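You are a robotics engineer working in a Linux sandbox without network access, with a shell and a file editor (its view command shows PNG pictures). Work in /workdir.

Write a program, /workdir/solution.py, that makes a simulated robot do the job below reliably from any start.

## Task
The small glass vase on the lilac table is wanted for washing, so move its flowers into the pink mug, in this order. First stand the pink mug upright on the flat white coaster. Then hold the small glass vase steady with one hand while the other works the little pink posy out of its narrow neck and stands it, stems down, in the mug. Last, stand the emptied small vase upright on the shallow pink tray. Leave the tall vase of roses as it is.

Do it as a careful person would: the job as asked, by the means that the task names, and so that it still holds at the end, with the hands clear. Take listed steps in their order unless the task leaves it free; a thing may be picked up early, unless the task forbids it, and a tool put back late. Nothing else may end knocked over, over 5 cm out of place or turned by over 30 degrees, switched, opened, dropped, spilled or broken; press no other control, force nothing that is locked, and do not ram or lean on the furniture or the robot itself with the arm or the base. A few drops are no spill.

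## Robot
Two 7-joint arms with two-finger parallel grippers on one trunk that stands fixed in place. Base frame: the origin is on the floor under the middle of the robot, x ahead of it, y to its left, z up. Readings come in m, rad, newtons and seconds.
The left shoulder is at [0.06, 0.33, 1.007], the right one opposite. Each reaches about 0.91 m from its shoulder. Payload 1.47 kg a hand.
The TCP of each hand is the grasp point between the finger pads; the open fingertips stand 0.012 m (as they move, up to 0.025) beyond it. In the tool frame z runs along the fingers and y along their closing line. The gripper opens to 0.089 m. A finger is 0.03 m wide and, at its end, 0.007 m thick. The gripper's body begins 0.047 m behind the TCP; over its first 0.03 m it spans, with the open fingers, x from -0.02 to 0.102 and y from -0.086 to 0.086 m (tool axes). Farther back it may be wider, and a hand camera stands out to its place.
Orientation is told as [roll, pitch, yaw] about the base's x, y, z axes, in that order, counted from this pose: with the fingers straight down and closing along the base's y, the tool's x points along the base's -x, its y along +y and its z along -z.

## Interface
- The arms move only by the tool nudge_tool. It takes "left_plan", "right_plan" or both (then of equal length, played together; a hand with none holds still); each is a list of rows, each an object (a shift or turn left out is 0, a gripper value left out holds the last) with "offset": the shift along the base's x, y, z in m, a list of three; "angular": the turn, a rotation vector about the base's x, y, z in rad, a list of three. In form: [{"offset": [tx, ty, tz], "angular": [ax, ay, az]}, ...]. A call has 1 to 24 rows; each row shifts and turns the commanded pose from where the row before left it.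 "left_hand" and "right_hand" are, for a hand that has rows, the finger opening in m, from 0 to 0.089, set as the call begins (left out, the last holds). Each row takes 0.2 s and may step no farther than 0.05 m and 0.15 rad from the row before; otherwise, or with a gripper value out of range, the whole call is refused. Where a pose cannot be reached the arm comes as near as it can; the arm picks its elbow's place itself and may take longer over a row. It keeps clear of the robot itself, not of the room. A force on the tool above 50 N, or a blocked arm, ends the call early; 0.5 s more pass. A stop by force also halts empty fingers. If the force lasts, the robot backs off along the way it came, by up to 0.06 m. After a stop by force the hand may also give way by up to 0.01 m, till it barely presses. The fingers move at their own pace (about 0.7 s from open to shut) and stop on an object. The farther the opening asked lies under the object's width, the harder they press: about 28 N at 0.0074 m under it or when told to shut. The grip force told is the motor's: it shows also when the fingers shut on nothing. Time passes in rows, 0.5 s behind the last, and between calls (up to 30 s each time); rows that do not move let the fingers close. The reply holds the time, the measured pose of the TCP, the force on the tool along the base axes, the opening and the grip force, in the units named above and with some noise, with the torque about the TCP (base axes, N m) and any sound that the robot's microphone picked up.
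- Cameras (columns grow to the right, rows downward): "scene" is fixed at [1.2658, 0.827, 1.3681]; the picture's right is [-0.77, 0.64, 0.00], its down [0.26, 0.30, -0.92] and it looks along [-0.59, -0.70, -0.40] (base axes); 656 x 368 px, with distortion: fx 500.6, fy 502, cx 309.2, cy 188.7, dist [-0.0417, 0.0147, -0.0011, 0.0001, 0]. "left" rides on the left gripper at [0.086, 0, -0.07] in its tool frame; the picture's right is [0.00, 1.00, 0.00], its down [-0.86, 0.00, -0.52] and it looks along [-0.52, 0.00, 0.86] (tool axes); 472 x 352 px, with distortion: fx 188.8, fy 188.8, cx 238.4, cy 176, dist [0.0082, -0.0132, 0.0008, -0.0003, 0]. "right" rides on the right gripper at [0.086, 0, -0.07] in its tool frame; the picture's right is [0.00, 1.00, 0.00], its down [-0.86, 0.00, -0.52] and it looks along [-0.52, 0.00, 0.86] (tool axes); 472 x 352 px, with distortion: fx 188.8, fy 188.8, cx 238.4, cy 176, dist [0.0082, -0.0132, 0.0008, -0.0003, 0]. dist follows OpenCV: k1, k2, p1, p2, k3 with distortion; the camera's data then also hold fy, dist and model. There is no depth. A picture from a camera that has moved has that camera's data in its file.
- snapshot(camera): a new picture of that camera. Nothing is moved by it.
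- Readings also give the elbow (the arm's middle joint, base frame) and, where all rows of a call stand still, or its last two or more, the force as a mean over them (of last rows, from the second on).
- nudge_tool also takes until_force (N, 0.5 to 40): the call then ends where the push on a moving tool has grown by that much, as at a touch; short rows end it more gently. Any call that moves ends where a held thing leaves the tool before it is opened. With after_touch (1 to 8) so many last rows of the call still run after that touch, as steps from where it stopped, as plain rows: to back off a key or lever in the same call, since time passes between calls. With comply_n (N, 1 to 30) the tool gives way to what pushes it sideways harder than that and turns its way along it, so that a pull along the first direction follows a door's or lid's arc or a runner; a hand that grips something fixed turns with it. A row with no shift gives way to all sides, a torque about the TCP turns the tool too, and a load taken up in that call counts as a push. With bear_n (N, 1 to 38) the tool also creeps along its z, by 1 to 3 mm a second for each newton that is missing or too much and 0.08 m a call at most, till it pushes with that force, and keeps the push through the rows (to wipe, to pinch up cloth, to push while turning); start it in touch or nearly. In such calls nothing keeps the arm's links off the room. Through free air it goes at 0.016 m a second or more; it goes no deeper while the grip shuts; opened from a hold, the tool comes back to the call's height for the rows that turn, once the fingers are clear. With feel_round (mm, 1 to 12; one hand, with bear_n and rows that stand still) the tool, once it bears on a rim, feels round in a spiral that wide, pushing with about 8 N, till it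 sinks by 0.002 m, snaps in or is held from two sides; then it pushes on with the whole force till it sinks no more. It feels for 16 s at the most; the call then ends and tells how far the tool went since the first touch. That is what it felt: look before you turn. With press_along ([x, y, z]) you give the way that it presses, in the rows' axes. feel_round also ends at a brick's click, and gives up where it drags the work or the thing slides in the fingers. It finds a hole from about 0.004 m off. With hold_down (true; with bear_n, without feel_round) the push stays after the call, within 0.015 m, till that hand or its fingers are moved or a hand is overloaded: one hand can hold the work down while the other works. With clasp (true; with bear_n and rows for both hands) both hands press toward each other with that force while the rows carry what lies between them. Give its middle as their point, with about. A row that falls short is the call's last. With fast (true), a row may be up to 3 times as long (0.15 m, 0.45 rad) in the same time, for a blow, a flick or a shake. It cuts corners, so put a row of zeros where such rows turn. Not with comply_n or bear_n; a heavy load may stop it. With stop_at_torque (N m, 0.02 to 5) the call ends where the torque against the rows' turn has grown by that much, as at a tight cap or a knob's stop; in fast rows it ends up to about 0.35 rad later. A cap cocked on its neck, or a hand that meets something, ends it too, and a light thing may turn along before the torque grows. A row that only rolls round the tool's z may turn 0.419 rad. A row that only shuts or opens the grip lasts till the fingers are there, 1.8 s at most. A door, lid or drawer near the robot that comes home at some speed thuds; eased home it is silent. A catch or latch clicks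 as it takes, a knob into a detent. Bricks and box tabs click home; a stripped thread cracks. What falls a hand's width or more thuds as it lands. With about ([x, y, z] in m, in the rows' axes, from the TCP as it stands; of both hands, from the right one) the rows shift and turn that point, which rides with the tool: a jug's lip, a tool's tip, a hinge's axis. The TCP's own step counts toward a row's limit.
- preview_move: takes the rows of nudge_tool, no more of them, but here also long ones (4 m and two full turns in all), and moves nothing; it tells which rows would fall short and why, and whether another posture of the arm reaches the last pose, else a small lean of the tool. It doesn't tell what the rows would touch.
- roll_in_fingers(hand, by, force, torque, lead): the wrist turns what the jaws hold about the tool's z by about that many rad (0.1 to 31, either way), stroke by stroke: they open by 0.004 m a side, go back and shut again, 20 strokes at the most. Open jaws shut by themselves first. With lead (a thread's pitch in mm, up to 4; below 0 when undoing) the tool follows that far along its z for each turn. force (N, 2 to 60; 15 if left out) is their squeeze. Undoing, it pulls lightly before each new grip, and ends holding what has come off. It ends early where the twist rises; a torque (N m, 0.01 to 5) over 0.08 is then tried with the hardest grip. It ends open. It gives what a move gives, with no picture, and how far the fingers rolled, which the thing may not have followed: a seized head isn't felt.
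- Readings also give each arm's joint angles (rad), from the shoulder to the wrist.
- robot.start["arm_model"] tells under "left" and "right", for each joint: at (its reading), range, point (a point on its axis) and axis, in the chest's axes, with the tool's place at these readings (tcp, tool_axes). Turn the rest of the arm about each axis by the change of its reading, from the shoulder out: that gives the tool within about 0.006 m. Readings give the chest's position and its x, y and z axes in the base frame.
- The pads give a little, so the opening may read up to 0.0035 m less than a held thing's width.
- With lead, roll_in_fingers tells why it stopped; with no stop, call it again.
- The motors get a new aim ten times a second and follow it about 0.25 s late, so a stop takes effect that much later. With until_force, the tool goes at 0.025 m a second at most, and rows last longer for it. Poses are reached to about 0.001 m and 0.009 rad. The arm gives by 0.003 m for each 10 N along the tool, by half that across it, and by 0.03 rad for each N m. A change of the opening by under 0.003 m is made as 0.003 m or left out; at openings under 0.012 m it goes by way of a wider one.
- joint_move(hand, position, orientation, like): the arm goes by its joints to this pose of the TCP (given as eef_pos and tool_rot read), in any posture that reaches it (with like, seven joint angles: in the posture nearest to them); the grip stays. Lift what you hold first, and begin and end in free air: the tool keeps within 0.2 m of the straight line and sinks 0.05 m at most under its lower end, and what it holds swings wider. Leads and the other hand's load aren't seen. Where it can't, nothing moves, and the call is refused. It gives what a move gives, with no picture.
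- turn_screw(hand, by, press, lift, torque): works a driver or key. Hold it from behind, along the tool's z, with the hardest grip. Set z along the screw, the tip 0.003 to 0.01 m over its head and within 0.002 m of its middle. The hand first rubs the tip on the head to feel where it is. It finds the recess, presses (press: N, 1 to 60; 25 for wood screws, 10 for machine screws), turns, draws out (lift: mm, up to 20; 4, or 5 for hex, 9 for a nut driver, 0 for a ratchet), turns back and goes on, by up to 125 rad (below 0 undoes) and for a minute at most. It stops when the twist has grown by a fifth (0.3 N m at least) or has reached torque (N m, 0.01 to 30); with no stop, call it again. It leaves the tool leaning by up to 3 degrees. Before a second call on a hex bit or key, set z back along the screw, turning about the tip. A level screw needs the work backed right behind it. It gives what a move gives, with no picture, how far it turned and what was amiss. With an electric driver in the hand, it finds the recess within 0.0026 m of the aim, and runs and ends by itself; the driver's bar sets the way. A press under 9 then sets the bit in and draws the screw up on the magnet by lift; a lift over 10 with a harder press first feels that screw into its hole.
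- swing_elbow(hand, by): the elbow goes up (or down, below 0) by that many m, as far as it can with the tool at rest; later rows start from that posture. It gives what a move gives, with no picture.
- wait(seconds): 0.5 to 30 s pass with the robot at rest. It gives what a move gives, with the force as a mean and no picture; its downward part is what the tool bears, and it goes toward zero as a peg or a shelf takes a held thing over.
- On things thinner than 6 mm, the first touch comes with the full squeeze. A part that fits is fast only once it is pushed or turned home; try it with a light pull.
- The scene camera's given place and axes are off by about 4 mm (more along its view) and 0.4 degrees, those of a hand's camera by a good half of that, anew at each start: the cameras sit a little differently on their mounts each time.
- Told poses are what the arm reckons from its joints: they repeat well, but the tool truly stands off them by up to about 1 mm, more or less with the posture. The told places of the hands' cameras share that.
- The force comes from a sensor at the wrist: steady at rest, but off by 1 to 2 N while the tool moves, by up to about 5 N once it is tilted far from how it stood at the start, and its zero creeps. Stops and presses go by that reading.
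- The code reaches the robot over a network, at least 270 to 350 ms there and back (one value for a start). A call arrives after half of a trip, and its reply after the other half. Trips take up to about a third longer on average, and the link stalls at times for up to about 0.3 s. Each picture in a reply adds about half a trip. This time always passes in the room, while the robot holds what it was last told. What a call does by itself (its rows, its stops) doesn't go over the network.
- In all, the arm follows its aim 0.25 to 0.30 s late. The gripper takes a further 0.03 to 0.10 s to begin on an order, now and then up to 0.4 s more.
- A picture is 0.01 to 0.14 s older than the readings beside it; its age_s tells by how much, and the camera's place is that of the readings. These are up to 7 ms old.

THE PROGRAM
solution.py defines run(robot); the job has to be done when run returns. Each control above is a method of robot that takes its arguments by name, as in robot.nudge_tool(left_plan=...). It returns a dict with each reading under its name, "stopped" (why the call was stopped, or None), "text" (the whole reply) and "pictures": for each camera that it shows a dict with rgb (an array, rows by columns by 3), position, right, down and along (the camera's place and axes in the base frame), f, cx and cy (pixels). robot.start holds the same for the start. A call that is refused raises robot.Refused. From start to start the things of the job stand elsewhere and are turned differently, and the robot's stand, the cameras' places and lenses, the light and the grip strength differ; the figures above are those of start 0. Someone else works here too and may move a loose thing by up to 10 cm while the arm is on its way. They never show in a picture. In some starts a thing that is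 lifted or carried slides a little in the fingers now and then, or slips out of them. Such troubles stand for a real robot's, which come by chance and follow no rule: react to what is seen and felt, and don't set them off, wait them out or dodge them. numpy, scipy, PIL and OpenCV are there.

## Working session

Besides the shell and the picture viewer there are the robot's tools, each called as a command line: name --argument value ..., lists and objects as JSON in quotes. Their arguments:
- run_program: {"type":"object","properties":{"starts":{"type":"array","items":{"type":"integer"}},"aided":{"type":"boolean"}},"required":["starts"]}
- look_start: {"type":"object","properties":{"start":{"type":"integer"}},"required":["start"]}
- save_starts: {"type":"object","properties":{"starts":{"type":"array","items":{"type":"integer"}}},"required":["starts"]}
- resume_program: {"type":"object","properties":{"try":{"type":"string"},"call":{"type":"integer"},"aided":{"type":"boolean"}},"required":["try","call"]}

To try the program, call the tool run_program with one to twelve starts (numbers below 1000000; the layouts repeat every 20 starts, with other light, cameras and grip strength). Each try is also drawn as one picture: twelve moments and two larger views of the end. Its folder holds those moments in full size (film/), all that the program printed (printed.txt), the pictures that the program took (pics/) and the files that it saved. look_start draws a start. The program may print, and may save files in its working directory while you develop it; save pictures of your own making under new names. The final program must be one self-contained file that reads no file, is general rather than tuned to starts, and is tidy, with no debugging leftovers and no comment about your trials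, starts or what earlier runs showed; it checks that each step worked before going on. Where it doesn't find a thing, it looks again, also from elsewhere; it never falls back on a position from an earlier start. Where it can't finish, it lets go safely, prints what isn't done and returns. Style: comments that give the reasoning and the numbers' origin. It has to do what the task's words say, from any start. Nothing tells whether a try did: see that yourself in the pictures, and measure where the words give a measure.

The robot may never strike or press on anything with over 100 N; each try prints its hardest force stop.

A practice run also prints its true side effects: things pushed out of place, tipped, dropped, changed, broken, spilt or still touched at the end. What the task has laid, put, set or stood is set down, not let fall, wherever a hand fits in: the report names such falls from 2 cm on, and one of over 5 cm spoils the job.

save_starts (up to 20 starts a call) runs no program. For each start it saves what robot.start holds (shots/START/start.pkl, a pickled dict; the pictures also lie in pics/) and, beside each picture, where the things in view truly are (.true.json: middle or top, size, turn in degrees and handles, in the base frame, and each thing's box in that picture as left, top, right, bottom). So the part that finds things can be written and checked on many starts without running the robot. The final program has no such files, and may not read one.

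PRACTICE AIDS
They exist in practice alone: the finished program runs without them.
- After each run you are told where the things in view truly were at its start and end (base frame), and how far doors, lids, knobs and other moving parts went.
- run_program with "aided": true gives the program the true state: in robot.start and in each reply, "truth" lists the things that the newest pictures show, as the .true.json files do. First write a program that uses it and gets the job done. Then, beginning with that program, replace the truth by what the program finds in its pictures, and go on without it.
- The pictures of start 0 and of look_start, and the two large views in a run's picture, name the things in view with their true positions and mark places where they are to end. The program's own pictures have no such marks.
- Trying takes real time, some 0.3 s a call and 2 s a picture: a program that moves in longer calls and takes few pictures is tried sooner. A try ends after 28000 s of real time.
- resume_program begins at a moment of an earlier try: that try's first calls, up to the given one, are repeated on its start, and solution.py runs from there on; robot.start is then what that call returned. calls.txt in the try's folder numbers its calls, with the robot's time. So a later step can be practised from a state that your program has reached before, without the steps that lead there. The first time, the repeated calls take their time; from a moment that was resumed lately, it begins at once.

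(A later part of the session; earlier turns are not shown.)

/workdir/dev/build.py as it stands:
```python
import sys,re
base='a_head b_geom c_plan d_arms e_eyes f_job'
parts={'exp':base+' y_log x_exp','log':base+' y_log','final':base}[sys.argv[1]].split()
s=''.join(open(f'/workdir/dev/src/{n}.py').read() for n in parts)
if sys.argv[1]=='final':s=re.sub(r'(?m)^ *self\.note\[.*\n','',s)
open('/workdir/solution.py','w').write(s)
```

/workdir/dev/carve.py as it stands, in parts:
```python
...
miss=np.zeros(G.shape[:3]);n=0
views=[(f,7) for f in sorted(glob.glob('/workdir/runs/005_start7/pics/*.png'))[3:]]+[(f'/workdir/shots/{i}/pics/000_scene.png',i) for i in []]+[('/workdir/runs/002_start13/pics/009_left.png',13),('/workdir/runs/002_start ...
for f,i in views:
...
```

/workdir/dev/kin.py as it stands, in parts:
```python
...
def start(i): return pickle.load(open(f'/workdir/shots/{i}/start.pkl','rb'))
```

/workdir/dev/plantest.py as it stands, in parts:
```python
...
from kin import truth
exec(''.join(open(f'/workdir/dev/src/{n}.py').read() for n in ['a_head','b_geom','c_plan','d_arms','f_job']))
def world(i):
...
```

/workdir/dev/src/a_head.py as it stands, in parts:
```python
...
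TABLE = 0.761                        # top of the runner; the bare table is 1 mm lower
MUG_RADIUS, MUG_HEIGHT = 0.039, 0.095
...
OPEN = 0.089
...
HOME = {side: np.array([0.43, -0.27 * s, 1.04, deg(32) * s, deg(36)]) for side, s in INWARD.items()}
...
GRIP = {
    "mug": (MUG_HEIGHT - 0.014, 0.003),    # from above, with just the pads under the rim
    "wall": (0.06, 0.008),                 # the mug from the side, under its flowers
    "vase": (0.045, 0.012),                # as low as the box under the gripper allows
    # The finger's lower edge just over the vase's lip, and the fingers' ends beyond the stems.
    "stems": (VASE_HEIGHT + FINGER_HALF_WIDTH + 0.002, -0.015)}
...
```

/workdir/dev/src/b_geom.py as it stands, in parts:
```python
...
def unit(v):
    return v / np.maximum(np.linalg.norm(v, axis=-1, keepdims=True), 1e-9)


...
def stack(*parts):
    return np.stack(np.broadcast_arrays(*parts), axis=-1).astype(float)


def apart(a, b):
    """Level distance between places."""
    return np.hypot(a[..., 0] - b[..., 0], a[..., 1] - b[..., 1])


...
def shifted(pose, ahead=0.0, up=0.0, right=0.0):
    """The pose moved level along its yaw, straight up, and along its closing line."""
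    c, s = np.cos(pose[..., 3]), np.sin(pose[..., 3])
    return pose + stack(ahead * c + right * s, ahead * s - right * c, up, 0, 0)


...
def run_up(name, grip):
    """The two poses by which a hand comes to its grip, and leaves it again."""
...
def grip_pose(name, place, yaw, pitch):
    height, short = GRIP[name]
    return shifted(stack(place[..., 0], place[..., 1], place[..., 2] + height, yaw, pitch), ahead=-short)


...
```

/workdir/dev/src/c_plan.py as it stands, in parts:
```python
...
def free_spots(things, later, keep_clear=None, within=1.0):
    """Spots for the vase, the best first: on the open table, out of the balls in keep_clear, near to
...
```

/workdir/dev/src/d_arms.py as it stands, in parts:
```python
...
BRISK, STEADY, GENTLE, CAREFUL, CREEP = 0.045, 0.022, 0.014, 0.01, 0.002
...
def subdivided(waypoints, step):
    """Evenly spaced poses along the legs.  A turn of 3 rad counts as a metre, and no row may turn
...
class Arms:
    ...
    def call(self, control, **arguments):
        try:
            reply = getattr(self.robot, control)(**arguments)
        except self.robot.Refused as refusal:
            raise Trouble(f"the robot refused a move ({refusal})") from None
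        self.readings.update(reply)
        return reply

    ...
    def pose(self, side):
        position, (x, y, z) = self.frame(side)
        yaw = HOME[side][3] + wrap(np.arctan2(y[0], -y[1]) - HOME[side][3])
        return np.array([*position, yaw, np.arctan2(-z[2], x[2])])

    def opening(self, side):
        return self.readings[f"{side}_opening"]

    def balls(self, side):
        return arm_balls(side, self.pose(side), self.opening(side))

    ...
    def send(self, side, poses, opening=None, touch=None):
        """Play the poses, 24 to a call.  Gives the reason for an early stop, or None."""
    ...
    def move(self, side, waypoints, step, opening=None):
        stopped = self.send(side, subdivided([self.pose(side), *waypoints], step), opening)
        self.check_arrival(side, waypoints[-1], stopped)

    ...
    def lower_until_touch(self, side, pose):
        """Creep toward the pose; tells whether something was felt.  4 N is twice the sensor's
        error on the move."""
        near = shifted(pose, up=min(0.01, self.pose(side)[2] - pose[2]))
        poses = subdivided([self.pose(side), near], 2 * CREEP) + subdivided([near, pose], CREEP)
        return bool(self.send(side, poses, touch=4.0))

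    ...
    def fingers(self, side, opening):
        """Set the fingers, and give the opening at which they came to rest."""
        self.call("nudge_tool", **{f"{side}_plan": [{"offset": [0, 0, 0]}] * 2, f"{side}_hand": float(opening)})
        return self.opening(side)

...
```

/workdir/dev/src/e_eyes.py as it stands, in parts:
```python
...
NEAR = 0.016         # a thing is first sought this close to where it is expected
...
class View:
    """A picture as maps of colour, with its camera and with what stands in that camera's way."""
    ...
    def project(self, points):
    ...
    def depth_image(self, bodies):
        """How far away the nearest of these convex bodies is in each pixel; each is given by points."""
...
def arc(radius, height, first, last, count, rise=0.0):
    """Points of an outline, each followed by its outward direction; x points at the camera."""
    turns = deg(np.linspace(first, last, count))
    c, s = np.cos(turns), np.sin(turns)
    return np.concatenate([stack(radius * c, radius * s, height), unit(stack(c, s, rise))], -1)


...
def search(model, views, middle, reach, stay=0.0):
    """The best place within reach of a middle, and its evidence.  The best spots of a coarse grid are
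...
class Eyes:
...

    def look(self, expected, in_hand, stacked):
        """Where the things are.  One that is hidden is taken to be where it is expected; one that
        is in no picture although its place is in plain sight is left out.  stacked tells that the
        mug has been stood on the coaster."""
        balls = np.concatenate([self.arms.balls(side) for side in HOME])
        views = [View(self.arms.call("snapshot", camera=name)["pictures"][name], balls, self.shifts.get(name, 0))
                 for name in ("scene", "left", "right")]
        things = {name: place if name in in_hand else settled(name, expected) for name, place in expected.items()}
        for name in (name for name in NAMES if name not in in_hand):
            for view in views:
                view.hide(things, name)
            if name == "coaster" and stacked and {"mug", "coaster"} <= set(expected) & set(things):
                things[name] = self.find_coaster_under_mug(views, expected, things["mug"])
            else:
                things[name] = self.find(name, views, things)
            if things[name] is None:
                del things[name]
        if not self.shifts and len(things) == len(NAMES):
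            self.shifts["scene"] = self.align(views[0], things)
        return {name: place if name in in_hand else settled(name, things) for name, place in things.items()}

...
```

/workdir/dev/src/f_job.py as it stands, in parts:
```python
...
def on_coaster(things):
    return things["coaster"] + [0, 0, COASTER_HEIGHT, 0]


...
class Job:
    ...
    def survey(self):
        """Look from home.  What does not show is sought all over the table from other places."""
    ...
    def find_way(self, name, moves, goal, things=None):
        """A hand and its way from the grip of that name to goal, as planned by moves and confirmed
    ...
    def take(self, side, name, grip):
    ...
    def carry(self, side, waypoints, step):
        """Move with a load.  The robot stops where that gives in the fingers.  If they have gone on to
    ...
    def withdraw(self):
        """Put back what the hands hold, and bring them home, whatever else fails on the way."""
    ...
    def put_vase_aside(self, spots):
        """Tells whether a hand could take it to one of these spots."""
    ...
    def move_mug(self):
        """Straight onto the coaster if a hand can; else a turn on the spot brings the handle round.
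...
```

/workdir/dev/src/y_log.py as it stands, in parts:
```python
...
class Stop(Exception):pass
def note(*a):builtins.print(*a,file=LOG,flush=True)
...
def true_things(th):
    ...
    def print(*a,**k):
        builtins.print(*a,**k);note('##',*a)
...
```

```bash
cd /workdir; ls runs | tr '\n' ' ' | cut -c1-2500; echo; cat dev/creep.py; export OMP_NUM_THREADS=1; cd dev; python creep.py 029; python creep.py 028; grep -h "##" ../runs/026_*/log.txt | cut -c1-170
```

```text
002_start13 003_start13 004_start13 005_start7 006_start12 007_start12 008_start12 009_start12 010_start11 011_start3 012_start0 012_start1 012_start3 012_start5 012_start7 012_start9 013_start3 013_start9 014_start14 014_start18 014_start19 015_start1 015_start14 015_start3 015_start9 016_start13 017_start9 018_start9 019_start1 020_start1 021_start9 022_start18 022_start3 022_start9 023_start20 023_start22 023_start23 023_start30 023_start34 024_start21 024_start25 024_start26 024_start27 024_start28 024_start29 024_start32 024_start33 024_start36 024_start38 024_start40 024_start43 025_start21 025_start25 025_start26 025_start27 025_start28 025_start29 025_start32 025_start33 025_start36 025_start38 025_start40 025_start43 026_start26 026_start29 026_start32 026_start38 026_start40 026_start43 027_start45 027_start48 027_start54 028_start45 028_start47 028_start48 028_start54 029_start41 029_start42 029_start44 029_start46 029_start49 029_start50 029_start51 029_start52 029_start55 029_start56 029_start60 029_start63 030_start44 030_start49 030_start51 030_start55 

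import sys,re,glob,numpy as np
def series(fn):
    t=0;mug=coa=None;out=[]
    for l in open(fn):
        m=re.match(r'\d+ (\d+)s (\S+)',l)
        if m:t=int(m[1]);fnn=m[2]
        a=re.search(r' mug\[(\S+) (\S+) (\S+)\] y(\S+) t(\d+)',l);b=re.search(r' coa\[(\S+) (\S+) (\S+)\] y(\S+) t(\d+)',l)
        if a:mug=np.array(a.groups(),float);r=np.radians(mug[3]);mug[:2]-=19*np.array([np.cos(r),np.sin(r)])
        if b:coa=np.array(b.groups(),float)
        if m and mug is not None and coa is not None and np.hypot(*(mug-coa)[:2])<30 and mug[2]<815:out.append((t,mug.copy(),coa.copy(),fnn))
    return out
if __name__=='__main__':
  for p in sys.argv[1:]:
    for fn in sorted(glob.glob(f'/workdir/runs/{p}*/log.txt')):
        s=series(fn)
        if not s:continue
        t0,m0,c0,_=s[0];r=np.radians(m0[3]);R=np.array([[np.cos(r),np.sin(r)],[-np.sin(r),np.cos(r)]])
        line='%s at(%.0f %.0f) h%.0f rel%.0f off%s:'%(fn.split('/')[-2].replace('_start','_'),*c0[:2],m0[3],(c0[3]-m0[3])%90,(R@(m0-c0)[:2]).round().astype(int))
        for dt in(10,20,35,50,80,120):
            q=[x for x in s if x[0]-t0>=dt]
            if q:t,m,c,_=q[0];line+=' %ds c%s%+.0f° o%s'%(t-t0,(c-c0)[:2].round().astype(int),c[3]-c0[3],(R@(m-c)[:2]).round().astype(int))
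        print(re.sub(r'\[ +','[',re.sub(r' +',' ',line)))
029_41 at(709 -283) h28 rel59 off[-8 1]: 13s c[0 0]+0° o[-8 1] 23s c[0 0]+0° o[-8 1] 39s c[0 0]+0° o[-8 1] 52s c[0 0]+0° o[-8 1] 80s c[3 -1]+0° o[-9 -2]
029_42 at(877 18) h35 rel14 off[-3 0]:
029_44 at(778 -110) h40 rel38 off[-7 0]: 13s c[-5 21]+1° o[-7 2] 22s c[-9 39]+5° o[-7 2] 39s c[-19 64]+9° o[-6 1] 51s c[-26 86]+12° o[-8 1] 81s c[-29 91]+13° o[-7 1]
029_46 at(755 -68) h41 rel84 off[-6 0]: 13s c[12 6]+3° o[-6 1] 21s c[26 1]+7° o[-6 0] 37s c[29 19]+10° o[-6 0] 54s c[39 30]+11° o[-6 0]
029_49 at(809 -70) h-2 rel12 off[-5 3]: 10s c[8 15]+1° o[-4 4] 21s c[11 29]+0° o[-3 5] 36s c[19 55]+0° o[-3 4] 52s c[29 79]+0° o[-2 3]
029_50 at(874 -125) h23 rel30 off[-7 -3]: 14s c[21 -20]-3° o[-8 -3] 24s c[34 -33]-5° o[-8 -3] 36s c[42 -44]-7° o[-6 0] 52s c[64 -57]-21° o[-10 -5] 81s c[73 -59]-32° o[-14 -9] 123s c[9 4]-32° o[-16 -7]
029_51 at(886 -115) h35 rel48 off[-5 0]: 13s c[7 17]+1° o[-5 1] 23s c[6 43]+2° o[-6 1] 39s c[6 83]+2° o[-5 1] 51s c[5 110]+1° o[-3 5] 81s c[2 113]-1° o[-7 7] 120s c[2 69]-1° o[-7 7]
029_52 at(637 -3) h55 rel21 off[-9 -5]: 12s c[10 3]-1° o[-9 -5] 21s c[17 5]-2° o[-12 -5] 38s c[33 11]-5° o[-11 -4] 53s c[38 16]-5° o[-11 -4] 84s c[41 15]-5° o[-10 -4] 120s c[-6 -2]-6° o[-13 -2]
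029_55 at(841 -110) h24 rel82 off[-5 -4]: 12s c[21 -20]+0° o[-6 -3] 23s c[43 -33]-15° o[-8 -4] 38s c[56 -33]-15° o[-5 -14] 51s c[59 -33]-15° o[-8 -13] 84s c[69 -32]-16° o[-7 -15] 122s c[69 -32]-16° o[-7 -15]
029_56 at(703 -278) h32 rel43 off[-7 4]: 12s c[2 -6]-6° o[-7 3] 22s c[2 -6]-6° o[-7 3] 38s c[2 -6]-6° o[-7 -2] 54s c[2 -6]-6° o[-7 -2] 81s c[2 -6]-6° o[-7 -2] 122s c[3 -9]-3° o[-9 -8]
029_60 at(608 -142) h-2 rel52 off[-12 -1]: 13s c[-5 -1]+5° o[-8 -6] 24s c[-11 -3]+9° o[-1 -5] 36s c[-14 -1]+10° o[-1 -9] 53s c[-14 -1]+10° o[-1 -9] 85s c[-14 -1]+10° o[-3 -11]
029_63 at(821 -59) h62 rel37 off[-9 2]: 13s c[-6 5]+2° o[-7 4] 23s c[-10 11]+3° o[-8 0] 36s c[-11 14]+2° o[-10 1] 51s c[-16 21]+3° o[-7 1] 81s c[-16 21]+3° o[-7 1]
028_45 at(709 -182) h24 rel63 off[-6 -3]: 12s c[0 0]+0° o[-6 -3] 22s c[0 0]+0° o[-6 -3] 35s c[0 0]+0° o[-7 -5] 52s c[0 0]+0° o[-7 -5] 83s c[0 0]+0° o[-7 -5]
028_47 at(709 -182) h34 rel54 off[-8 0]: 14s c[0 0]+0° o[-8 0] 23s c[0 0]+0° o[-8 0] 35s c[0 0]+0° o[-8 0] 52s c[0 0]+0° o[-8 0] 83s c[0 0]+0° o[-10 -3]
028_48 at(674 -84) h93 rel86 off[-9 -3]: 13s c[0 0]+0° o[-9 -3] 21s c[0 0]+0° o[-9 -3] 37s c[0 0]+0° o[-9 -3] 51s c[0 0]+0° o[-9 -3] 81s c[-1 0]-5° o[-12 -2] 121s c[-3 -3]-4° o[-15 -3]
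028_54 at(802 -69) h-10 rel24 off[-5 2]: 10s c[0 0]+0° o[-4 6] 20s c[0 0]+0° o[-4 6] 38s c[2 3]+0° o[-5 2] 50s c[2 3]+0° o[-5 2] 84s c[2 3]+0° o[-5 2]
## released t=33 coa [5.2 5.7] mug-coa [-5.1 -3.7] F[ 0.1 -0.7 -1.2]
## waited t=38 coa [ 3.2 14.7] mug-coa [-6.1 -2.7] F[ 0.1 -0.7 -1.3]
## gripped t=42 coa [ 3.2 19.7] mug-coa [-5.9 -3. ] F[-0.7 -0.3 -0.6]
## drag [-20. -20.] dz0.0 v10 t=47 coa [-13.8   3.7] mug-coa [-7.9 -6. ] F[ 1.1  0.  -1.1]
## drag [20. 20.] dz1.0 v10 t=51 coa [ 5.2 20.7] mug-coa [-7.9 -5. ] F[-0.9 -2.4  1. ]
## drag [-20. -20.] dz2.0 v20 t=55 coa [-13.8   5.7] mug-coa [-7.9 -5. ] F[2.1 0.8 2.3]
## drag [20. 20.] dz0.5 v5 t=62 coa [ 5.2 20.7] mug-coa [-7.9 -5. ] F[-1.5 -2.8  3.3]
## released t=65 coa [ 5.2 22.7] mug-coa [-7.7 -4.2] F[ 0.1 -0.5 -1.1]
## waited t=70 coa [ 6.2 21.7] mug-coa [-7.4 -4.4] F[ 0.  -0.6 -1.2]
## cut off
## released t=42 coa [ 7.  -1.3] mug-coa [-8.9  2. ] F[ 0.2 -0.2  0. ]
## waited t=46 coa [ 8.  -1.3] mug-coa [-7.9  1. ] F[ 0.2 -0.4 -0.1]
## gripped t=49 coa [ 7.  -1.3] mug-coa [-7.9  0.7] F[ 0.8 -0.4  0.1]
## drag [-20.  10.] dz0.0 v10 t=53 coa [-11.    7.7] mug-coa [-10.9   1.7] F[ 1.1 -0.7  0.1]
## drag [ 20. -10.] dz1.0 v10 t=58 coa [ 8.  -1.3] mug-coa [-9.9  1.7] F[-1.8  0.9  2.6]
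## drag [-20.  10.] dz2.0 v20 t=60 coa [-7.   3.7] mug-coa [-11.9   2. ] F[ 2.2 -0.9  4.5]
## drag [ 20. -10.] dz0.5 v5 t=66 coa [7.  1.7] mug-coa [-10.9   1.7] F[-2.5  0.7  4.8]
## released t=69 coa [7.  1.7] mug-coa [-10.9   1.7] F[ 0.1 -0.1  0.2]
## waited t=73 coa [7.  1.7] mug-coa [-10.9   1.7] F[ 0.3 -0.1  0.2]
## cut off
## released t=31 coa [5.3 6.5] mug-coa [-3.7 -7. ] F[ 0.8 -0.2 -1. ]
## waited t=35 coa [10.3  5.5] mug-coa [-3.  -6.8] F[ 0.8 -0.2 -1.1]
## gripped t=39 coa [11.3  5.5] mug-coa [-3.  -6.8] F[ 0.2  0.3 -0.8]
## drag [-20.  10.] dz0.0 v10 t=43 coa [2.3 9.5] mug-coa [-15.   -1.8] F[ 1.2 -0.4 -1.2]
## drag [ 20. -10.] dz1.0 v10 t=47 coa [21.3  0.5] mug-coa [-14.   -1.8] F[-1.   1.1  1.1]
## drag [-20.  10.] dz2.0 v20 t=50 coa [7.3 6.5] mug-coa [-14.   -1.8] F[ 2.7 -1.4  3.1]
## drag [ 20. -10.] dz0.5 v5 t=55 coa [17.3  4.5] mug-coa [-14.   -1.8] F[-1.4  1.1  3.4]
## released t=57 coa [17.3  4.5] mug-coa [-13.   -1.8] F[ 0.3  0.  -1.1]
## waited t=62 coa [17.3  4.5] mug-coa [-13.   -1.8] F[ 0.5 -0.2 -0.9]
## cut off
## released t=35 coa [5.8 5.4] mug-coa [-2.  -7.2] F[ 0.4 -0.4 -1.2]
## waited t=39 coa [5.8 6.4] mug-coa [-1.7 -6.4] F[ 0.4 -0.3 -1.5]
## gripped t=42 coa [5.8 7.4] mug-coa [-0.7 -7.4] F[ 0.2 -0.4 -1.1]
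## drag [-20.  10.] dz0.0 v10 t=46 coa [-9.2 14.4] mug-coa [-5.7 -4.4] F[ 2.1 -1.  -1. ]
## drag [ 20. -10.] dz1.0 v10 t=50 coa [8.8 6.4] mug-coa [-4.7 -4.4] F[-0.9  0.9  1.6]
## drag [-20.  10.] dz2.0 v20 t=53 coa [-6.2 12.4] mug-coa [-5.7 -5.4] F[ 2.5 -1.9  2.7]
## drag [ 20. -10.] dz0.5 v5 t=58 coa [ 6.8 10.4] mug-coa [-4.7 -5.4] F[-1.8  0.9  3.7]
## released t=61 coa [ 6.8 10.4] mug-coa [-4.7 -5.4] F[ 0.7 -0.2 -1.2]
## waited t=65 coa [ 6.8 10.4] mug-coa [-4.7 -5.4] F[ 0.7 -0.2 -1.4]
## cut off
## Starting over: there is no way to the mug's place.
## released t=70 coa [ 6.7 -2.2] mug-coa [-8.1  1.9] F[ 0.   0.4 -0.1]
## waited t=74 coa [ 7.7 -6.2] mug-coa [-8.   2.2] F[ 0.   0.2 -0.5]
## gripped t=77 coa [ 8.7 -7.2] mug-coa [-7.9  2.5] F[ 0.2  0.  -0.1]
## drag [-20.  10.] dz0.0 v10 t=81 coa [-10.3   1.8] mug-coa [-9.   3.2] F[ 0.7  0.1 -0.1]
## drag [ 20. -10.] dz1.0 v10 t=86 coa [ 8.7 -7.2] mug-coa [-9.   3.2] F[-2.2  0.8  2.9]
## drag [-20.  10.] dz2.0 v20 t=89 coa [ 3.7 -3.2] mug-coa [-20.    7.2] F[ 1.2 -0.2  3.5]
## drag [ 20. -10.] dz0.5 v5 t=95 coa [ 16.7 -12.2] mug-coa [-19.    7.2] F[-2.1  1.6  4.9]
## released t=97 coa [ 16.7 -13.2] mug-coa [-18.7   6.8] F[-0.1  0.4 -0.1]
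## waited t=102 coa [ 17.7 -17.2] mug-coa [-18.6   7.1] F[-0.1  0.3 -0.2]
## cut off
## Starting over: there is no way to the mug's place.
## Starting over: the vase slipped from the left hand.
## cut off
```

```bash
cd /workdir/dev; cp src/x_exp.py x_exp_030.py; cat > src/x_exp.py <<'EOF'

LIMIT=480
def truth_now(A,side):
    A.call('snapshot',camera=side);return true_things(TH)
def cycle(job,side,yaw,pitch,off,manner,home,first=False):
    A=job.arms
    if not first:
        T=truth_now(A,side);grip=grip_pose('mug',np.r_[T['mug'][:2],TABLE+.004,0],yaw,pitch)
        A.move(side,[run_up('mug',grip)[1],grip],CAREFUL,None);A.fingers(side,0.07)
        A.send(side,subdivided([A.pose(side),shifted(A.pose(side),up=.02)],0.01))
    T=truth_now(A,side);h=T['mug'][3];R=np.array([[np.cos(h),-np.sin(h)],[np.sin(h),np.cos(h)]])
    d=T['coaster'][:2]+R@np.array(off)/1000-T['mug'][:2]
    p=A.pose(side);p[:2]+=d;zrel=TABLE+.004+GRIP['mug'][0]
    A.send(side,subdivided([A.pose(side),p],CAREFUL))
    p[2]=zrel-.004;A.lower_until_touch(side,p);z0=A.pose(side)[2]
    def bear(n,rows=5,drag=0):
        back=unit(np.r_[(home-T['coaster'])[:2],0])*drag/rows
        A.call('nudge_tool',**{side+'_plan':[{'offset':back.tolist()}]*rows})
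    def down(mm):A.send(side,[shifted(A.pose(side),up=-mm/1000)]*2)
    if 'r' in manner:
        A.fingers(side,0.083);A.fingers(side,0.07)
    if 'p' in manner:down(3.0)
    if 'P' in manner:down(5.5)
    if 'd' in manner:
        back=unit(np.r_[(home-T['coaster'])[:2],0,0,0])*0.006
        A.send(side,subdivided([A.pose(side),shifted(A.pose(side),up=-.001)+back],0.001))
    F=A.readings[side+'_force'][2];z1=A.pose(side)[2]
    A.fingers(side,OPEN);F-=A.readings[side+'_force'][2]
    A.send(side,subdivided([A.pose(side),run_up('mug',A.pose(side))[1]],CAREFUL))
    T0=truth_now(A,side);A.call('wait',seconds=6.0);T1=truth_now(A,side)
    o=lambda T:np.round(R.T@(T['mug']-T['coaster'])[:2]*1000).astype(int)
    note('## X %s want%s got%s F%.1f dz%.1f | move%s off%s at%s'%(manner,off,o(T0),F,1000*(z1-z0),np.round(R.T@(T1['coaster']-T0['coaster'])[:2]*1000).astype(int),o(T1),np.round(1000*T1['coaster'][:2]).astype(int)))
def _run(robot):
    job=Job(robot);A=job.arms;job.made_room=True;job.survey()
    th=job.things
    job.put_vase_aside(s for s in free_spots(th,None) if apart(s,th['coaster'])>0.24)
    for k in range(4):
        try:
            job.survey();side,way=job.find_way('mug',mug_moves,on_coaster(job.things))
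            grip=job.take(side,'mug',way[0]);job.carry(side,[shifted(grip,up=.038),*way[2:-1]],STEADY);break
        except Trouble as t:note('##',t);job.withdraw()
    yaw,pitch=way[-1][3:];home=true_things(TH)['coaster']
    rng=np.random.default_rng(int(robot.start['pictures']['scene']['rgb'].sum()))
    plan=[m for k in range(3) for m in rng.permutation(['-','p','P','r','rp','pd','rpd'])]
    try:
        for i,m in enumerate(plan):cycle(job,side,yaw,pitch,(-10,0),m,home-[0.03,0,0,0],i==0)
    except Trouble as t:note('##',t)
EOF
python build.py exp
```

```text
(no output)
```

run_program --starts '[44,46,49,63]' --aided true

```text
start 44: the program ran to its end; ended at 481 s after 271 calls; force stops 0; side effects: staff mug is still touched; picture: runs/031_start44/film.png
truly, at the start (base frame, m): mug middle [0.568, -0.152, 0.808], turned 101.0 degrees; coaster middle [0.778, -0.11, 0.763], turned 78.0 degrees; small glass vase middle [0.75, -0.01, 0.795], turned -90.0 degrees; pink posy middle [0.75, -0.016, 0.835], turned -90.0 degrees; staff mug top [0.571, -0.17, 0.768], turned 101.0 degrees; nib drying tray middle [0.65, 0.17, 0.768], turned -90.0 degrees
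truly, at the end (base frame, m): mug middle [0.776, -0.087, 0.832], turned 47.0 degrees; coaster middle [0.77, -0.092, 0.763], turned 78.0 degrees; small glass vase middle [0.75, -0.01, 0.795], turned -90.0 degrees; pink posy middle [0.758, -0.019, 0.836], turned -63.0 degrees; staff mug top [0.763, -0.1, 0.792], turned 47.0 degrees; nib drying tray middle [0.65, 0.17, 0.768], turned -90.0 degrees
cut off

start 46: the program ran to its end; ended at 482 s after 291 calls; force stops 0; side effects: coaster was pushed out of place; picture: runs/031_start46/film.png
truly, at the start (base frame, m): mug middle [0.587, -0.156, 0.809], turned 68.0 degrees; coaster middle [0.755, -0.068, 0.763], turned 35.0 degrees; small glass vase middle [0.75, 0.04, 0.795], turned -90.0 degrees; pink posy middle [0.75, 0.034, 0.835], turned -90.0 degrees; staff mug top [0.58, -0.173, 0.768], turned 68.0 degrees; nib drying tray middle [0.65, 0.22, 0.768], turned -90.0 degrees
truly, at the end (base frame, m): mug middle [0.747, 0.004, 0.812], turned 41.0 degrees; coaster middle [0.74, -0.002, 0.763], turned 41.0 degrees; small glass vase middle [0.785, 0.176, 0.795], turned -134.0 degrees; pink posy middle [0.78, 0.172, 0.836], turned -134.0 degrees; staff mug top [0.733, -0.007, 0.772], turned 41.0 degrees; nib drying tray middle [0.65, 0.22, 0.768], turned -90.0 degrees
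cut off

start 49: the program ran to its end; ended at 482 s after 276 calls; force stops 0; side effects: coaster was pushed out of place; staff mug is still touched; picture: runs/031_start49/film.png
truly, at the start (base frame, m): mug middle [0.489, 0.081, 0.808], turned -68.0 degrees; coaster middle [0.809, -0.07, 0.763], turned 10.0 degrees; small glass vase middle [0.75, 0.04, 0.795], turned -90.0 degrees; pink posy middle [0.75, 0.034, 0.835], turned -90.0 degrees; staff mug top [0.482, 0.098, 0.768], turned -68.0 degrees; nib drying tray middle [0.65, 0.22, 0.768], turned -90.0 degrees
truly, at the end (base frame, m): mug middle [0.824, -0.013, 0.812], turned -2.0 degrees; coaster middle [0.815, -0.012, 0.763], turned 23.0 degrees; small glass vase middle [0.75, 0.04, 0.795], turned -89.0 degrees; pink posy middle [0.752, 0.049, 0.838], turned -65.0 degrees; staff mug top [0.806, -0.013, 0.772], turned -2.0 degrees; nib drying tray middle [0.65, 0.221, 0.768], turned -90.0 degrees
cut off

start 63: the program ran to its end; ended at 442 s after 243 calls; force stops 0; side effects: coaster was pushed out of place; picture: runs/031_start63/film.png
truly, at the start (base frame, m): mug middle [0.503, -0.165, 0.809], turned 151.0 degrees; coaster middle [0.821, -0.059, 0.763], turned 99.0 degrees; small glass vase middle [0.75, 0.04, 0.795], turned -90.0 degrees; pink posy middle [0.75, 0.034, 0.835], turned -90.0 degrees; staff mug top [0.519, -0.174, 0.768], turned 151.0 degrees; nib drying tray middle [0.65, 0.22, 0.768], turned -90.0 degrees
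truly, at the end (base frame, m): mug middle [0.866, 0.006, 0.812], turned 57.0 degrees; coaster middle [0.862, 0.0, 0.763], turned 113.0 degrees; small glass vase middle [0.748, 0.047, 0.795], turned -88.0 degrees; pink posy middle [0.751, 0.048, 0.835], turned -70.0 degrees; staff mug top [0.857, -0.009, 0.772], turned 57.0 degrees; nib drying tray middle [0.65, 0.22, 0.768], turned -90.0 degrees
```

```bash
cd /workdir; grep -h "## X" runs/031_*/log.txt | sed 's/want(-10, 0) //' | sort -s -k3,3 | cut -c6-75; grep -h "##" runs/031_*/log.txt | grep -v "## X"
```

```text
- got[-10  -1] F-2.1 dz0.0 | move[1 3] off[-9  0] at[764 -94]
- got[-10   0] F-0.8 dz0.0 | move[ 1 -7] off[-10  -1] at[ 777 -100]
- got[-10  -1] F-1.3 dz0.0 | move[1 5] off[-10  -1] at[750 -51]
- got[-10   0] F-1.7 dz0.0 | move[-1  2] off[-10  -1] at[741 -31]
- got[-10  -1] F-1.2 dz0.0 | move[0 3] off[-10   0] at[806 -60]
- got[-10   0] F0.1 dz0.0 | move[0 0] off[-10   0] at[809 -33]
- got[-11  -1] F-1.6 dz0.0 | move[0 4] off[-11  -1] at[814 -15]
- got[-10   0] F-0.7 dz0.0 | move[0 1] off[-10   0] at[833 -48]
- got[-11   0] F-1.1 dz0.0 | move[2 3] off[-11   0] at[834  -2]
P got[-10   0] F4.8 dz-0.4 | move[0 0] off[-10   0] at[769 -95]
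P got[-11  -1] F4.4 dz-0.3 | move[2 1] off[-11  -1] at[775 -89]
P got[-10   1] F4.7 dz-0.3 | move[2 6] off[-10   1] at[744 -31]
P got[-10  -1] F4.6 dz-0.2 | move[0 0] off[-10  -1] at[742 -14]
P got[-10   1] F4.8 dz-0.2 | move[-2  4] off[-9  1] at[809 -44]
P got[-9 -1] F5.0 dz-0.2 | move[0 0] off[-9 -1] at[810 -41]
P got[-11  -1] F4.4 dz-0.3 | move[0 0] off[-11  -1] at[813 -25]
P got[-10   0] F3.6 dz-0.4 | move[7 7] off[-10   0] at[834 -36]
P got[-11  -1] F3.3 dz-0.4 | move[4 5] off[-12  -1] at[831  -8]
p got[-11   0] F2.7 dz-0.1 | move[4 7] off[-10  -1] at[ 773 -101]
p got[-11   0] F2.3 dz-0.9 | move[-2 -8] off[-10  -1] at[781 -99]
p got[-11  -1] F2.9 dz-0.4 | move[0 1] off[-11  -1] at[771 -91]
p got[-10  -1] F3.2 dz-0.3 | move[5 5] off[-10  -1] at[753 -39]
p got[-10   0] F2.2 dz-0.1 | move[2 3] off[-10   0] at[741 -27]
p got[-10   0] F2.3 dz-0.4 | move[0 1] off[-10   0] at[809 -65]
p got[-9  0] F2.9 dz0.0 | move[1 6] off[-9  0] at[811 -35]
p got[-10   0] F2.7 dz-0.3 | move[0 0] off[-10   0] at[812 -27]
p got[-9  0] F3.2 dz-0.4 | move[  3 -10] off[-9  0] at[834 -65]
p got[-10  -1] F3.3 dz-0.4 | move[2 2] off[-10  -1] at[832 -26]
pd got[-12   0] F3.1 dz-0.2 | move[0 0] off[-12   0] at[ 771 -102]
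pd got[-11  -1] F4.1 dz0.0 | move[3 5] off[-11  -1] at[775 -90]
pd got[-13   0] F2.8 dz-0.3 | move[ 0 -4] off[-12   0] at[ 775 -101]
pd got[-12   0] F3.5 dz-0.6 | move[-5 -3] off[-12   0] at[746 -37]
pd got[-10   0] F3.7 dz-0.2 | move[1 2] off[-10   0] at[741 -13]
pd got[-10   0] F3.1 dz0.2 | move[2 3] off[-10   0] at[807 -69]
pd got[-10   0] F3.4 dz-0.4 | move[0 0] off[-10   0] at[807 -36]
pd got[-12   0] F4.2 dz-0.1 | move[0 0] off[-12   0] at[836 -38]
pd got[-10   0] F3.6 dz-0.7 | move[5 7] off[-10  -1] at[836   6]
pd got[-11   1] F4.3 dz-0.3 | move[  1 -11] off[-11   0] at[863  -3]
r got[-10   1] F0.3 dz-0.4 | move[0 0] off[-10   1] at[769 -94]
r got[-11  -1] F0.1 dz0.5 | move[ 0 -6] off[-10   0] at[781 -96]
r got[-11  -1] F0.0 dz0.0 | move[0 0] off[-11  -1] at[774 -91]
r got[-10   0] F-0.1 dz0.1 | move[0 0] off[-10   0] at[751 -48]
r got[-8  0] F0.1 dz0.3 | move[4 5] off[-8  0] at[741 -17]
r got[-11   0] F0.1 dz-0.3 | move[0 0] off[-11   0] at[741 -10]
r got[-8  2] F0.0 dz0.2 | move[0 0] off[-8  2] at[809 -71]
r got[-10  -2] F0.5 dz0.0 | move[0 0] off[-10  -2] at[812 -28]
r got[-10   0] F0.0 dz0.1 | move[3 5] off[-10  -1] at[834 -32]
r got[-10  -1] F0.1 dz0.3 | move[1 2] off[-10  -1] at[831  -3]
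rp got[-10   0] F3.6 dz0.2 | move[2 3] off[-10  -1] at[769 -97]
rp got[-11   0] F3.7 dz0.2 | move[0 4] off[-11  -1] at[777 -96]
rp got[-9 -2] F5.4 dz0.1 | move[4 3] off[-8  0] at[775 -90]
rp got[-10   0] F3.1 dz-0.9 | move[-1  3] off[-9  1] at[751 -31]
rp got[-10   0] F3.3 dz0.0 | move[-3  0] off[-10  -1] at[741 -17]
rp got[-10   0] F3.3 dz-0.8 | move[2 7] off[-10  -1] at[809 -51]
rp got[-9 -1] F3.9 dz0.1 | move[2 1] off[-10  -1] at[811 -32]
rp got[-10   2] F3.6 dz0.0 | move[0 0] off[-10   2] at[813 -25]
rp got[-10   0] F3.2 dz-0.9 | move[3 6] off[-10   0] at[835 -56]
rp got[-8  1] F2.7 dz0.1 | move[2 2] off[-9  1] at[832 -18]
rp got[-10   0] F3.2 dz-1.0 | move[ 3 -7] off[-10   0] at[847   5]
rpd got[-12  -2] F3.4 dz0.1 | move[0 0] off[-12  -2] at[767 -95]
rpd got[-11  -1] F5.2 dz0.6 | move[  2 -12] off[-11  -1] at[771 -99]
rpd got[-10  -1] F4.5 dz0.5 | move[4 4] off[-10   0] at[752 -61]
rpd got[-10   0] F3.8 dz0.5 | move[0 0] off[-10   0] at[742 -17]
rpd got[-10  -2] F2.9 dz-0.6 | move[0 0] off[-10  -2] at[806 -64]
rpd got[-10   0] F4.3 dz-0.1 | move[0 1] off[-11   0] at[809 -34]
rpd got[-11  -1] F3.8 dz0.1 | move[ 2 -1] off[-10   0] at[820 -60]
rpd got[-12   0] F3.8 dz0.2 | move[ 3 -3] off[-11   0] at[838  -2]
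## cut off
## the mug slipped from the right hand
## the mug slipped from the right hand
## cut off
## cut off
## the right hand did not get where it was sent (out of reach)
```

```bash
cd /workdir; grep -h "^## " runs/02[3-9]_*/log.txt runs/03*/log.txt| grep -v "## X" | grep -v "t=" | sed 's/[0-9]\+/N/g' | sort | uniq -c | sort -rn | head -30; echo; grep -l "left the tool" runs/0*/log.txt | wc -l;  grep "left the tool" runs/02[3-9]*/log.txt runs/03*/log.txt | cut -c6-125 | sed 's/log.txt://; s/STOP.*//' 
```

```text
     24 ## BIAS N.N
     19 ## Starting over: there is no spot where both hands reach the vase.
     14 ## Done: the posy stands in the mug on the coaster, the vase on the tray.
     11 ## cut off
     11 ## Done: the posy stands in the mug on the coaster, and the vase on the tray.
     10 ## Starting over: no hand can bring the vase to its place.
      6 ## Starting over: the right hand missed the stems.
      6 ## CRASH
      5 ## Starting over: the vase slipped from the left hand.
      3 ## the mug slipped from the right hand
      3 ## Starting over: there is no way to the mug's place.
      3 ## Starting over: the posy did not stay in the mug.
      2 ## Starting over: the mug slipped from the right hand.
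      2 ## Starting over: something is in the right hand's way.
      2 ## Not done: the posy is not in the mug; the small vase is not on the tray; the coaster has crept from its place; the posy has fallen.
      2 ## Not done: the posy is not in the mug; the small vase is not on the tray; the coaster has crept from its place.
      1 ## the right hand did not get where it was sent (out of reach)
      1 ## Starting over: there is no way to the mug.
      1 ## Starting over: the right hand did not get where it was sent (stopped in row N (right hand): the held thing left the tool; the commanded pose is now the measured one).
      1 ## Starting over: something is in the left hand's way.
      1 ## Not done: the small vase is not on the tray; the coaster has crept from its place.
      1 ## Not done: the posy is not in the mug; the small vase is not on the tray

15
025_start33/105 157s deliver/carry l (710 152 830 y-34 p7) o50 F[0, 0, -1] 
025_start43/74 110s deliver/carry l (715 105 831 y-68 p7) o50 F[0, 0, 0] 
026_start43/43 75s deliver/carry l (627 82 832 y-38 p14) o50 F[0, 0, 0] 
027_start45/18 25s deliver/carry r (581 -130 881 y53 p55) o70 F[0, 0, 0] 
027_start45/<run_path>.Trouble: the right hand did not get where it was sent (stopped in row 8 (right hand): the
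027_start54/42 64s deliver/carry l (573 -32 880 y-116 p45) o70 F[0, 0, 0] 
027_start54/<run_path>.Trouble: the left hand did not get where it was sent (stopped in row 6 (left hand): the h
028_start48/78 108s pull_posy_out/carry r (757 163 851 y40 p-0) o18 F[0, 1, 0] 
028_start48/## Starting over: the right hand did not get where it was sent (stopped in row 6 (right hand): the h
029_start41/53 76s pull_posy_out/carry r (750 -66 856 y46 p-0) o18 F[1, -5, 1] 
029_start46/18 27s deliver/carry l (704 50 822 y-36 p14) o50 F[0, -1, 0] 
029_start49/22 32s deliver/carry r (518 66 880 y-4 p60) o70 F[1, 0, 0] 
029_start52/41 58s deliver/carry r (565 -26 880 y69 p55) o70 F[0, 0, 0] 
029_start55/120 187s deliver/carry l (725 -21 842 y-56 p7) o50 F[0, 0, 0] 
030_start55/41 67s carry r (709 -131 880 y-36 p50) o70 F[0, 1, 0] 
031_start46/40 55s carry r (621 -148 880 y61 p55) o70 F[0, 0, 0] 
031_start46/58 78s carry r (642 -132 880 y58 p55) o70 F[0, 0, 0] 
```

```bash
cd /workdir; grep -B3 -A12 "left the tool" runs/029_start41/log.txt | cut -c1-210; grep -c "pull_posy_out/carry" runs/02[3-9]*/log.txt | awk -F: '$2>0' | wc -l; grep -h "REL" runs/02[5-9]*/log.txt | grep "stand_posy_in_mug/carry" | sed 's/.*REL/REL/' | awk '{print $3}' | sort | uniq -c | sort -k2 | tr '\n' ' '
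```

```text
look 8  h -6,2 m -1,2 v* 1,-1 t -1,9 c -3,-0
51 71s move_posy/pull_posy_out r (762 -49 846 y46 p0) o62 F[1, -4, 1] posy[764 -59 840] y-89 t20 REL(f-2 s4 u-6) t20
52 73s pull_posy_out/fingers r (761 -49 845 y45 p0) o35 F[1, -4, 2] posy[763 -51 847] y-106 t27 REL(f5 s-0 u2) t27
53 76s pull_posy_out/carry r (750 -66 856 y46 p-0) o18 F[1, -5, 1] STOP:stopped in row 9 (right hand): the held thing left the tool; the commanded pose is now the measured one posy[755 -60 863] y-134 t3 REL(f13
54 79s pull_posy_out/carry r (750 -66 925 y46 p-0) o18 F[1, -4, 1] posy[754 -60 931] y-134 t4 REL(f13 s-1 u6) t4
look 9  h* 1,-0 m -1,-4 v* -0,-1 t -1,9 c -3,-7
58 84s stand_posy_in_mug/carry r (695 -297 956 y32 p-0) o18 F[1, -4, 1] posy[701 -292 962] y-148 t4 REL(f14 s-1 u6) t4
look 10  h* 0,-1 m -1,-4 v* -0,-1 t 0,9 c -3,-7
62 89s stand_posy_in_mug/carry r (694 -297 876 y32 p-0) o18 F[1, -4, 1] posy[700 -292 883] y-148 t4 REL(f14 s-1 u7) t4
63 90s stand_posy_in_mug/carry r (684 -304 877 y32 p0) o18 F[1, -4, 1] posy[690 -299 884] y-148 t4 REL(f13 s-1 u7) t4
64 92s stand_posy_in_mug/fingers r (684 -303 877 y32 p-0) o56 F[1, -4, 1] posy[700 -298 868] y-157 t14 REL(f22 s5 u-9) t14
65 94s stand_posy_in_mug/fingers r (684 -303 877 y32 p0) o88 F[1, -4, 1] mug[722 -281 813] y29 t1 coa[712 -284 763] y-93 t1 posy[705 -305 871] y-167 t13 REL(f22 s15 u-6) t13
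66 96s stand_posy_in_mug/straddle r (684 -303 850 y33 p-0) o88 F[0, -4, 1] posy[693 -293 841] y-146 t7 REL(f19 s-4 u-9) t7
67 99s stand_posy_in_mug/leave r (603 -355 850 y33 p-0) o88 F[1, -4, 1] REL(f115 s-4 u-9) t7
68 102s leave/go_home r (430 -270 1039 y32 p36) o88 F[0, -2, 1]
look 11  h 3,10 m -1,-5 5° v* 1,-1 t -2,3 c -2,-8
30
      4 u-0)       3 u-1)      14 u-2)      16 u-3)       5 u-4)       5 u1)       3 u11)       4 u2)       1 u4)       2 u5)       2 u6)       4 u7)       6 u8)       3 u9) 
```

```bash
cd /workdir; ls runs/030_start44/pics | tail -n 12; ls runs/030_start44/pics | wc -l; cat runs/030_start44/pics/$(ls runs/030_start44/pics | grep json | tail -n 1) | head -c 900; echo; tail -n 12 runs/030_start44/calls.txt | cut -c1-150
```

```text
240_right.json
240_right.png
243_right.json
243_right.png
244_right.json
244_right.png
248_right.json
248_right.png
253_right.json
253_right.png
256_right.json
256_right.png
174
{"position": [0.8139, -0.0462, 0.9518], "right": [0.605, -0.7962, 0.0006], "down": [-0.7944, -0.6037, -0.0664], "along": [0.0533, 0.0396, -0.9978], "f": 188.8, "cx": 238.4, "cy": 176.0, "fy": 188.8, "dist": [0.0082, -0.0132, 0.0008, -0.0003, 0], "model": "radial", "age_s": 0.095}
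210 337.3 s snapshot
211 338.6 s nudge_tool
212 340.8 s nudge_tool
213 342.1 s nudge_tool
214 342.4 s snapshot
215 343.8 s nudge_tool
216 345.9 s nudge_tool
217 347.4 s nudge_tool
218 349.8 s nudge_tool
219 350.1 s snapshot
220 356.1 s wait
221 356.4 s snapshot
```

View /workdir/runs/030_start44/pics/256_right.png

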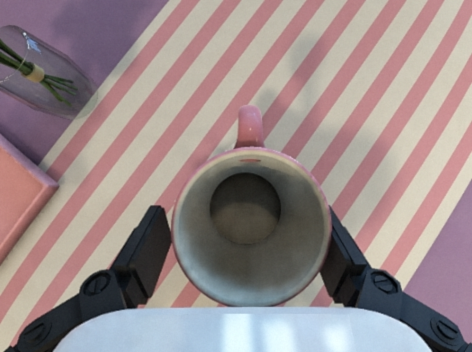

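```bash
cd /workdir; ls runs/030_start44/pics | grep png | tr '\n' ' ' | sed 's/.png//g; s/_right/r/g; s/_left/l/g; s/_scene/s/g'
```

```text
000l 000r 000s 004s 005l 006r 010s 011l 012r 014s 015l 016r 022s 023l 024r 032s 033l 034r 037s 038l 039r 041s 042l 043r 050r 055r 058r 059r 064r 070r 073r 074r 079r 084r 087r 088r 092r 097r 100r 101r 105r 111r 114r 115r 119r 124r 126r 127r 132r 137r 139r 140r 145r 151r 153r 154r 159r 163r 166r 167r 171r 177r 179r 180r 184r 189r 191r 192r 197r 202r 205r 206r 210r 215r 218r 219r 223r 227r 230r 231r 235r 240r 243r 244r 248r 253r 256r 
```

```bash
cd /workdir/dev; export OMP_NUM_THREADS=1 OPENBLAS_NUM_THREADS=1; cat > drift_test.py <<'EOF'
import re,glob,json,numpy as np,cv2,time
from PIL import Image
src=''.join(open(f'src/{n}.py').read() for n in 'a_head b_geom c_plan d_arms e_eyes'.split());exec(src)
def load(fn):
    p=json.load(open(fn.replace('.png','.json')));p['rgb']=np.array(Image.open(fn).convert('RGB'));return p
for run_ in sorted(glob.glob('/workdir/runs/030_*')):
    L=open(run_+'/log.txt').read().split('\n');X=[l for l in L if l.startswith('## X')]
    calls=[l.split()[-1] for l in open(run_+'/calls.txt') if l.strip() and l.split()[0].isdigit()]
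    snaps=[i for i,c in enumerate(calls) if c=='snapshot'];files=sorted(glob.glob(run_+'/pics/*.png'))[3:]
    pairs=[(files[k],files[k+1]) for k in range(len(snaps)-1) if calls[snaps[k]+1]=='wait']
    out=[]
    for (a,b),x in zip(pairs,X):
        mv=np.hypot(*map(int,re.search(r'move\[\s*(\S+)\s+(\S+)\]',x).groups()));at=np.array(list(map(int,re.search(r'at\[\s*(\S+)\s+(\S+)\]',x).groups())))/1000
        A,B=load(a),load(b);far=np.array([[5.,5,5,.01]])
        exp=np.r_[at,TABLE+.004,0];t=time.time()
        p0=search('mug',[View(A,far,0)],exp,NEAR,.06)[0];
        p0=search('mug',[View(A,far,0)],p0,.005,.001)[0];p1=search('mug',[View(B,far,0)],p0,.005,.001)[0]
        v=View(A,far,0);u,w,_=v.project(p0[:3]+arc(0.039,MUG_HEIGHT,0,350,36)[:,:3])
        x0,x1,y0,y1=int(u.min()),int(u.max()),int(w.min()),int(w.max())
        mask=np.zeros(A['rgb'].shape[:2],np.uint8);cv2.fillConvexPoly(mask,np.stack([u,w],-1).round().astype(np.int32),1)
        g=[cv2.GaussianBlur(np.log(P['rgb'].astype(np.float32)+4),(0,0),2) for P in(A,B)]
        gy,gx=np.gradient(g[0]+g[1],axis=(0,1));m=mask>0;m[-48:]=0
        sh=np.linalg.lstsq(np.stack([gx[m].ravel()/2,gy[m].ravel()/2,np.ones(m.sum()*3)],-1),(g[0]-g[1])[m].ravel(),rcond=None)[0]
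        out.append((mv,1000*apart(p0,p1),np.hypot(*sh[:2])))
    print(run_[-7:],' '.join('%.1f/%.1f/%.2f'%o for o in sorted(out)))
EOF
python drift_test.py
```

```text
start44 0.0/0.4/0.02 1.0/3.5/2.55 1.4/1.3/2.11 2.8/2.5/4.15 2.8/2.7/5.19 2.8/2.9/4.08 2.8/3.9/4.76 2.8/5.1/3.65 3.2/2.9/4.95 3.6/3.4/4.87 3.6/5.9/6.23 4.0/2.7/3.93 4.2/6.2/5.35 4.5/4.6/5.06 5.8/6.6/6.93 7.1/6.5/7.45
start49 0.0/1.9/0.09 1.4/1.9/2.04 2.0/5.3/2.36 2.2/1.2/2.49 2.2/1.5/4.76 2.2/1.9/3.85 2.2/2.9/3.79 3.2/2.7/3.59 3.2/2.8/4.51 3.2/3.4/4.20 6.3/7.8/8.71 9.1/6.8/8.68 9.8/7.8/9.93 13.4/12.0/10.38
start51 0.0/0.1/0.12 0.0/0.9/0.10 1.4/2.7/3.71 1.4/3.5/2.69 2.2/1.8/4.56 2.2/5.5/3.45 2.8/2.7/3.67 3.2/3.1/5.13 4.1/4.0/6.34 4.2/6.0/4.60 4.2/10.0/5.98 5.0/7.9/6.23 7.3/6.2/8.72 8.1/12.2/9.50 8.2/8.8/8.09
start55 0.0/0.9/0.04 0.0/1.2/0.04 0.0/1.5/0.66 2.0/2.8/2.90 2.8/1.6/2.87 3.2/2.4/5.05 4.0/4.5/5.82 4.1/5.1/5.73 4.5/2.9/4.94 5.0/4.6/6.76 5.4/3.7/6.72 5.8/6.1/6.99 6.3/6.1/7.70 6.3/7.4/6.84 8.5/7.9/8.15
```

```bash
cd /workdir/dev; cp src/x_exp.py x_exp_031.py; python - <<'EOF'
s=open('src/e_eyes.py').read()
s=s.replace('''        views = [View(self.arms.call("snapshot", camera=name)["pictures"][name], balls, self.shifts.get(name, 0))
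                 for name in ("scene", "left", "right")]
''','''        views = [self.view(camera) for camera in ("scene", "left", "right")]
''').replace('''        balls = np.concatenate([self.arms.balls(side) for side in HOME])
        views''','''        views''').replace('''    def look(self, expected, in_hand, stacked):''','''    def view(self, camera):
        picture = self.arms.call("snapshot", camera=camera)["pictures"][camera]
        return View(picture, np.concatenate([self.arms.balls(side) for side in HOME]), self.shifts.get(camera, 0))

    def mug_creep(self, side, mug):
        """How many pixels the mug's mouth moves in two seconds, seen by the hand that is over it.
        The shift is fitted to the change of brightness (Lucas and Kanade's way)."""
        first = self.view(side)
        self.arms.call("wait", seconds=1.0)
        before, after = (cv2.GaussianBlur(np.log(view.picture["rgb"].mean(-1) + 4), (0, 0), 2)
                         for view in (first, self.view(side)))
        mouth = mug[:3] + arc(MUG_RADIUS, MUG_HEIGHT, 0, 345, 24)[:, :3]
        inside = np.isfinite(first.depth_image(mouth[None])) & (first.arms_depth > 0)
        down, right = (slope[inside] for slope in np.gradient((before + after) / 2))
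        fit = np.linalg.lstsq(stack(down, right, 1), (before - after)[inside], rcond=None)[0]
        return np.hypot(*fit[:2])

    def look(self, expected, in_hand, stacked):''')
open('src/e_eyes.py','w').write(s)
EOF
cat > src/x_exp.py <<'EOF'

LIMIT=330
def truth_now(A,side):
    A.call('snapshot',camera=side);return true_things(TH)
def block(job,side,yaw,pitch,off,home,rng,first):
    A=job.arms
    def regrip(opening):
        T=true_things(TH);grip=grip_pose('mug',np.r_[T['mug'][:2],TABLE+.004,0],yaw,pitch)
        if apart(grip,A.pose(side))>0.0035:A.move(side,[grip],CAREFUL,None)
        A.fingers(side,opening)
    if not first:
        regrip(.07);A.send(side,subdivided([A.pose(side),shifted(A.pose(side),up=.008)],0.01))
    T=truth_now(A,side);h=T['mug'][3];R=np.array([[np.cos(h),-np.sin(h)],[np.sin(h),np.cos(h)]])
    p=A.pose(side);p[:2]+=T['coaster'][:2]+R@np.array(off)/1000-T['mug'][:2]
    A.send(side,subdivided([A.pose(side),p],CAREFUL))
    p[2]=TABLE+GRIP['mug'][0];A.lower_until_touch(side,p)
    for m in ['-',*rng.permutation(list('abc')),*rng.permutation(list('abc')),*rng.permutation(list('abc'))]:
        if m!='-':regrip(.0765 if m=='b' else .07)
        o0=A.opening(side);f0=A.readings[side+'_finger_force']
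        if m=='c':A.fingers(side,.0785)
        A.fingers(side,OPEN)
        c=job.eyes.mug_creep(side,true_things(TH)['mug']);T=true_things(TH)
        note('## X %s want%s o%.1f f%.0f px %.2f off%s rel%.0f at%s'%(m,off[0],1000*o0,f0,c,np.round(R.T@(T['mug']-T['coaster'])[:2]*1000).astype(int),np.degrees(T['coaster'][3]-T['mug'][3])%90,np.round(1000*T['coaster'][:2]).astype(int)))
def _run(robot):
    job=Job(robot);A=job.arms;job.made_room=True;job.survey()
    th=job.things
    for k in range(4):
        try:
            job.survey();found=job.find_way('mug',mug_moves,on_coaster(job.things))
            if not found:job.move_mug();continue
            side,way=found
            grip=job.take(side,'mug',way[0]);job.carry(side,[shifted(grip,up=.038),*way[2:-1]],STEADY);break
        except Trouble as t:note('##',t);job.withdraw()
    yaw,pitch=way[-1][3:];home=true_things(TH)['coaster']
    rng=np.random.default_rng(int(robot.start['pictures']['scene']['rgb'].sum()))
    try:
        for i,o in enumerate([-6,-10,-2]):block(job,side,yaw,pitch,(o,0),home,rng,i==0)
    except Trouble as t:note('##',t)
EOF
python build.py exp
```

```text
(no output)
```

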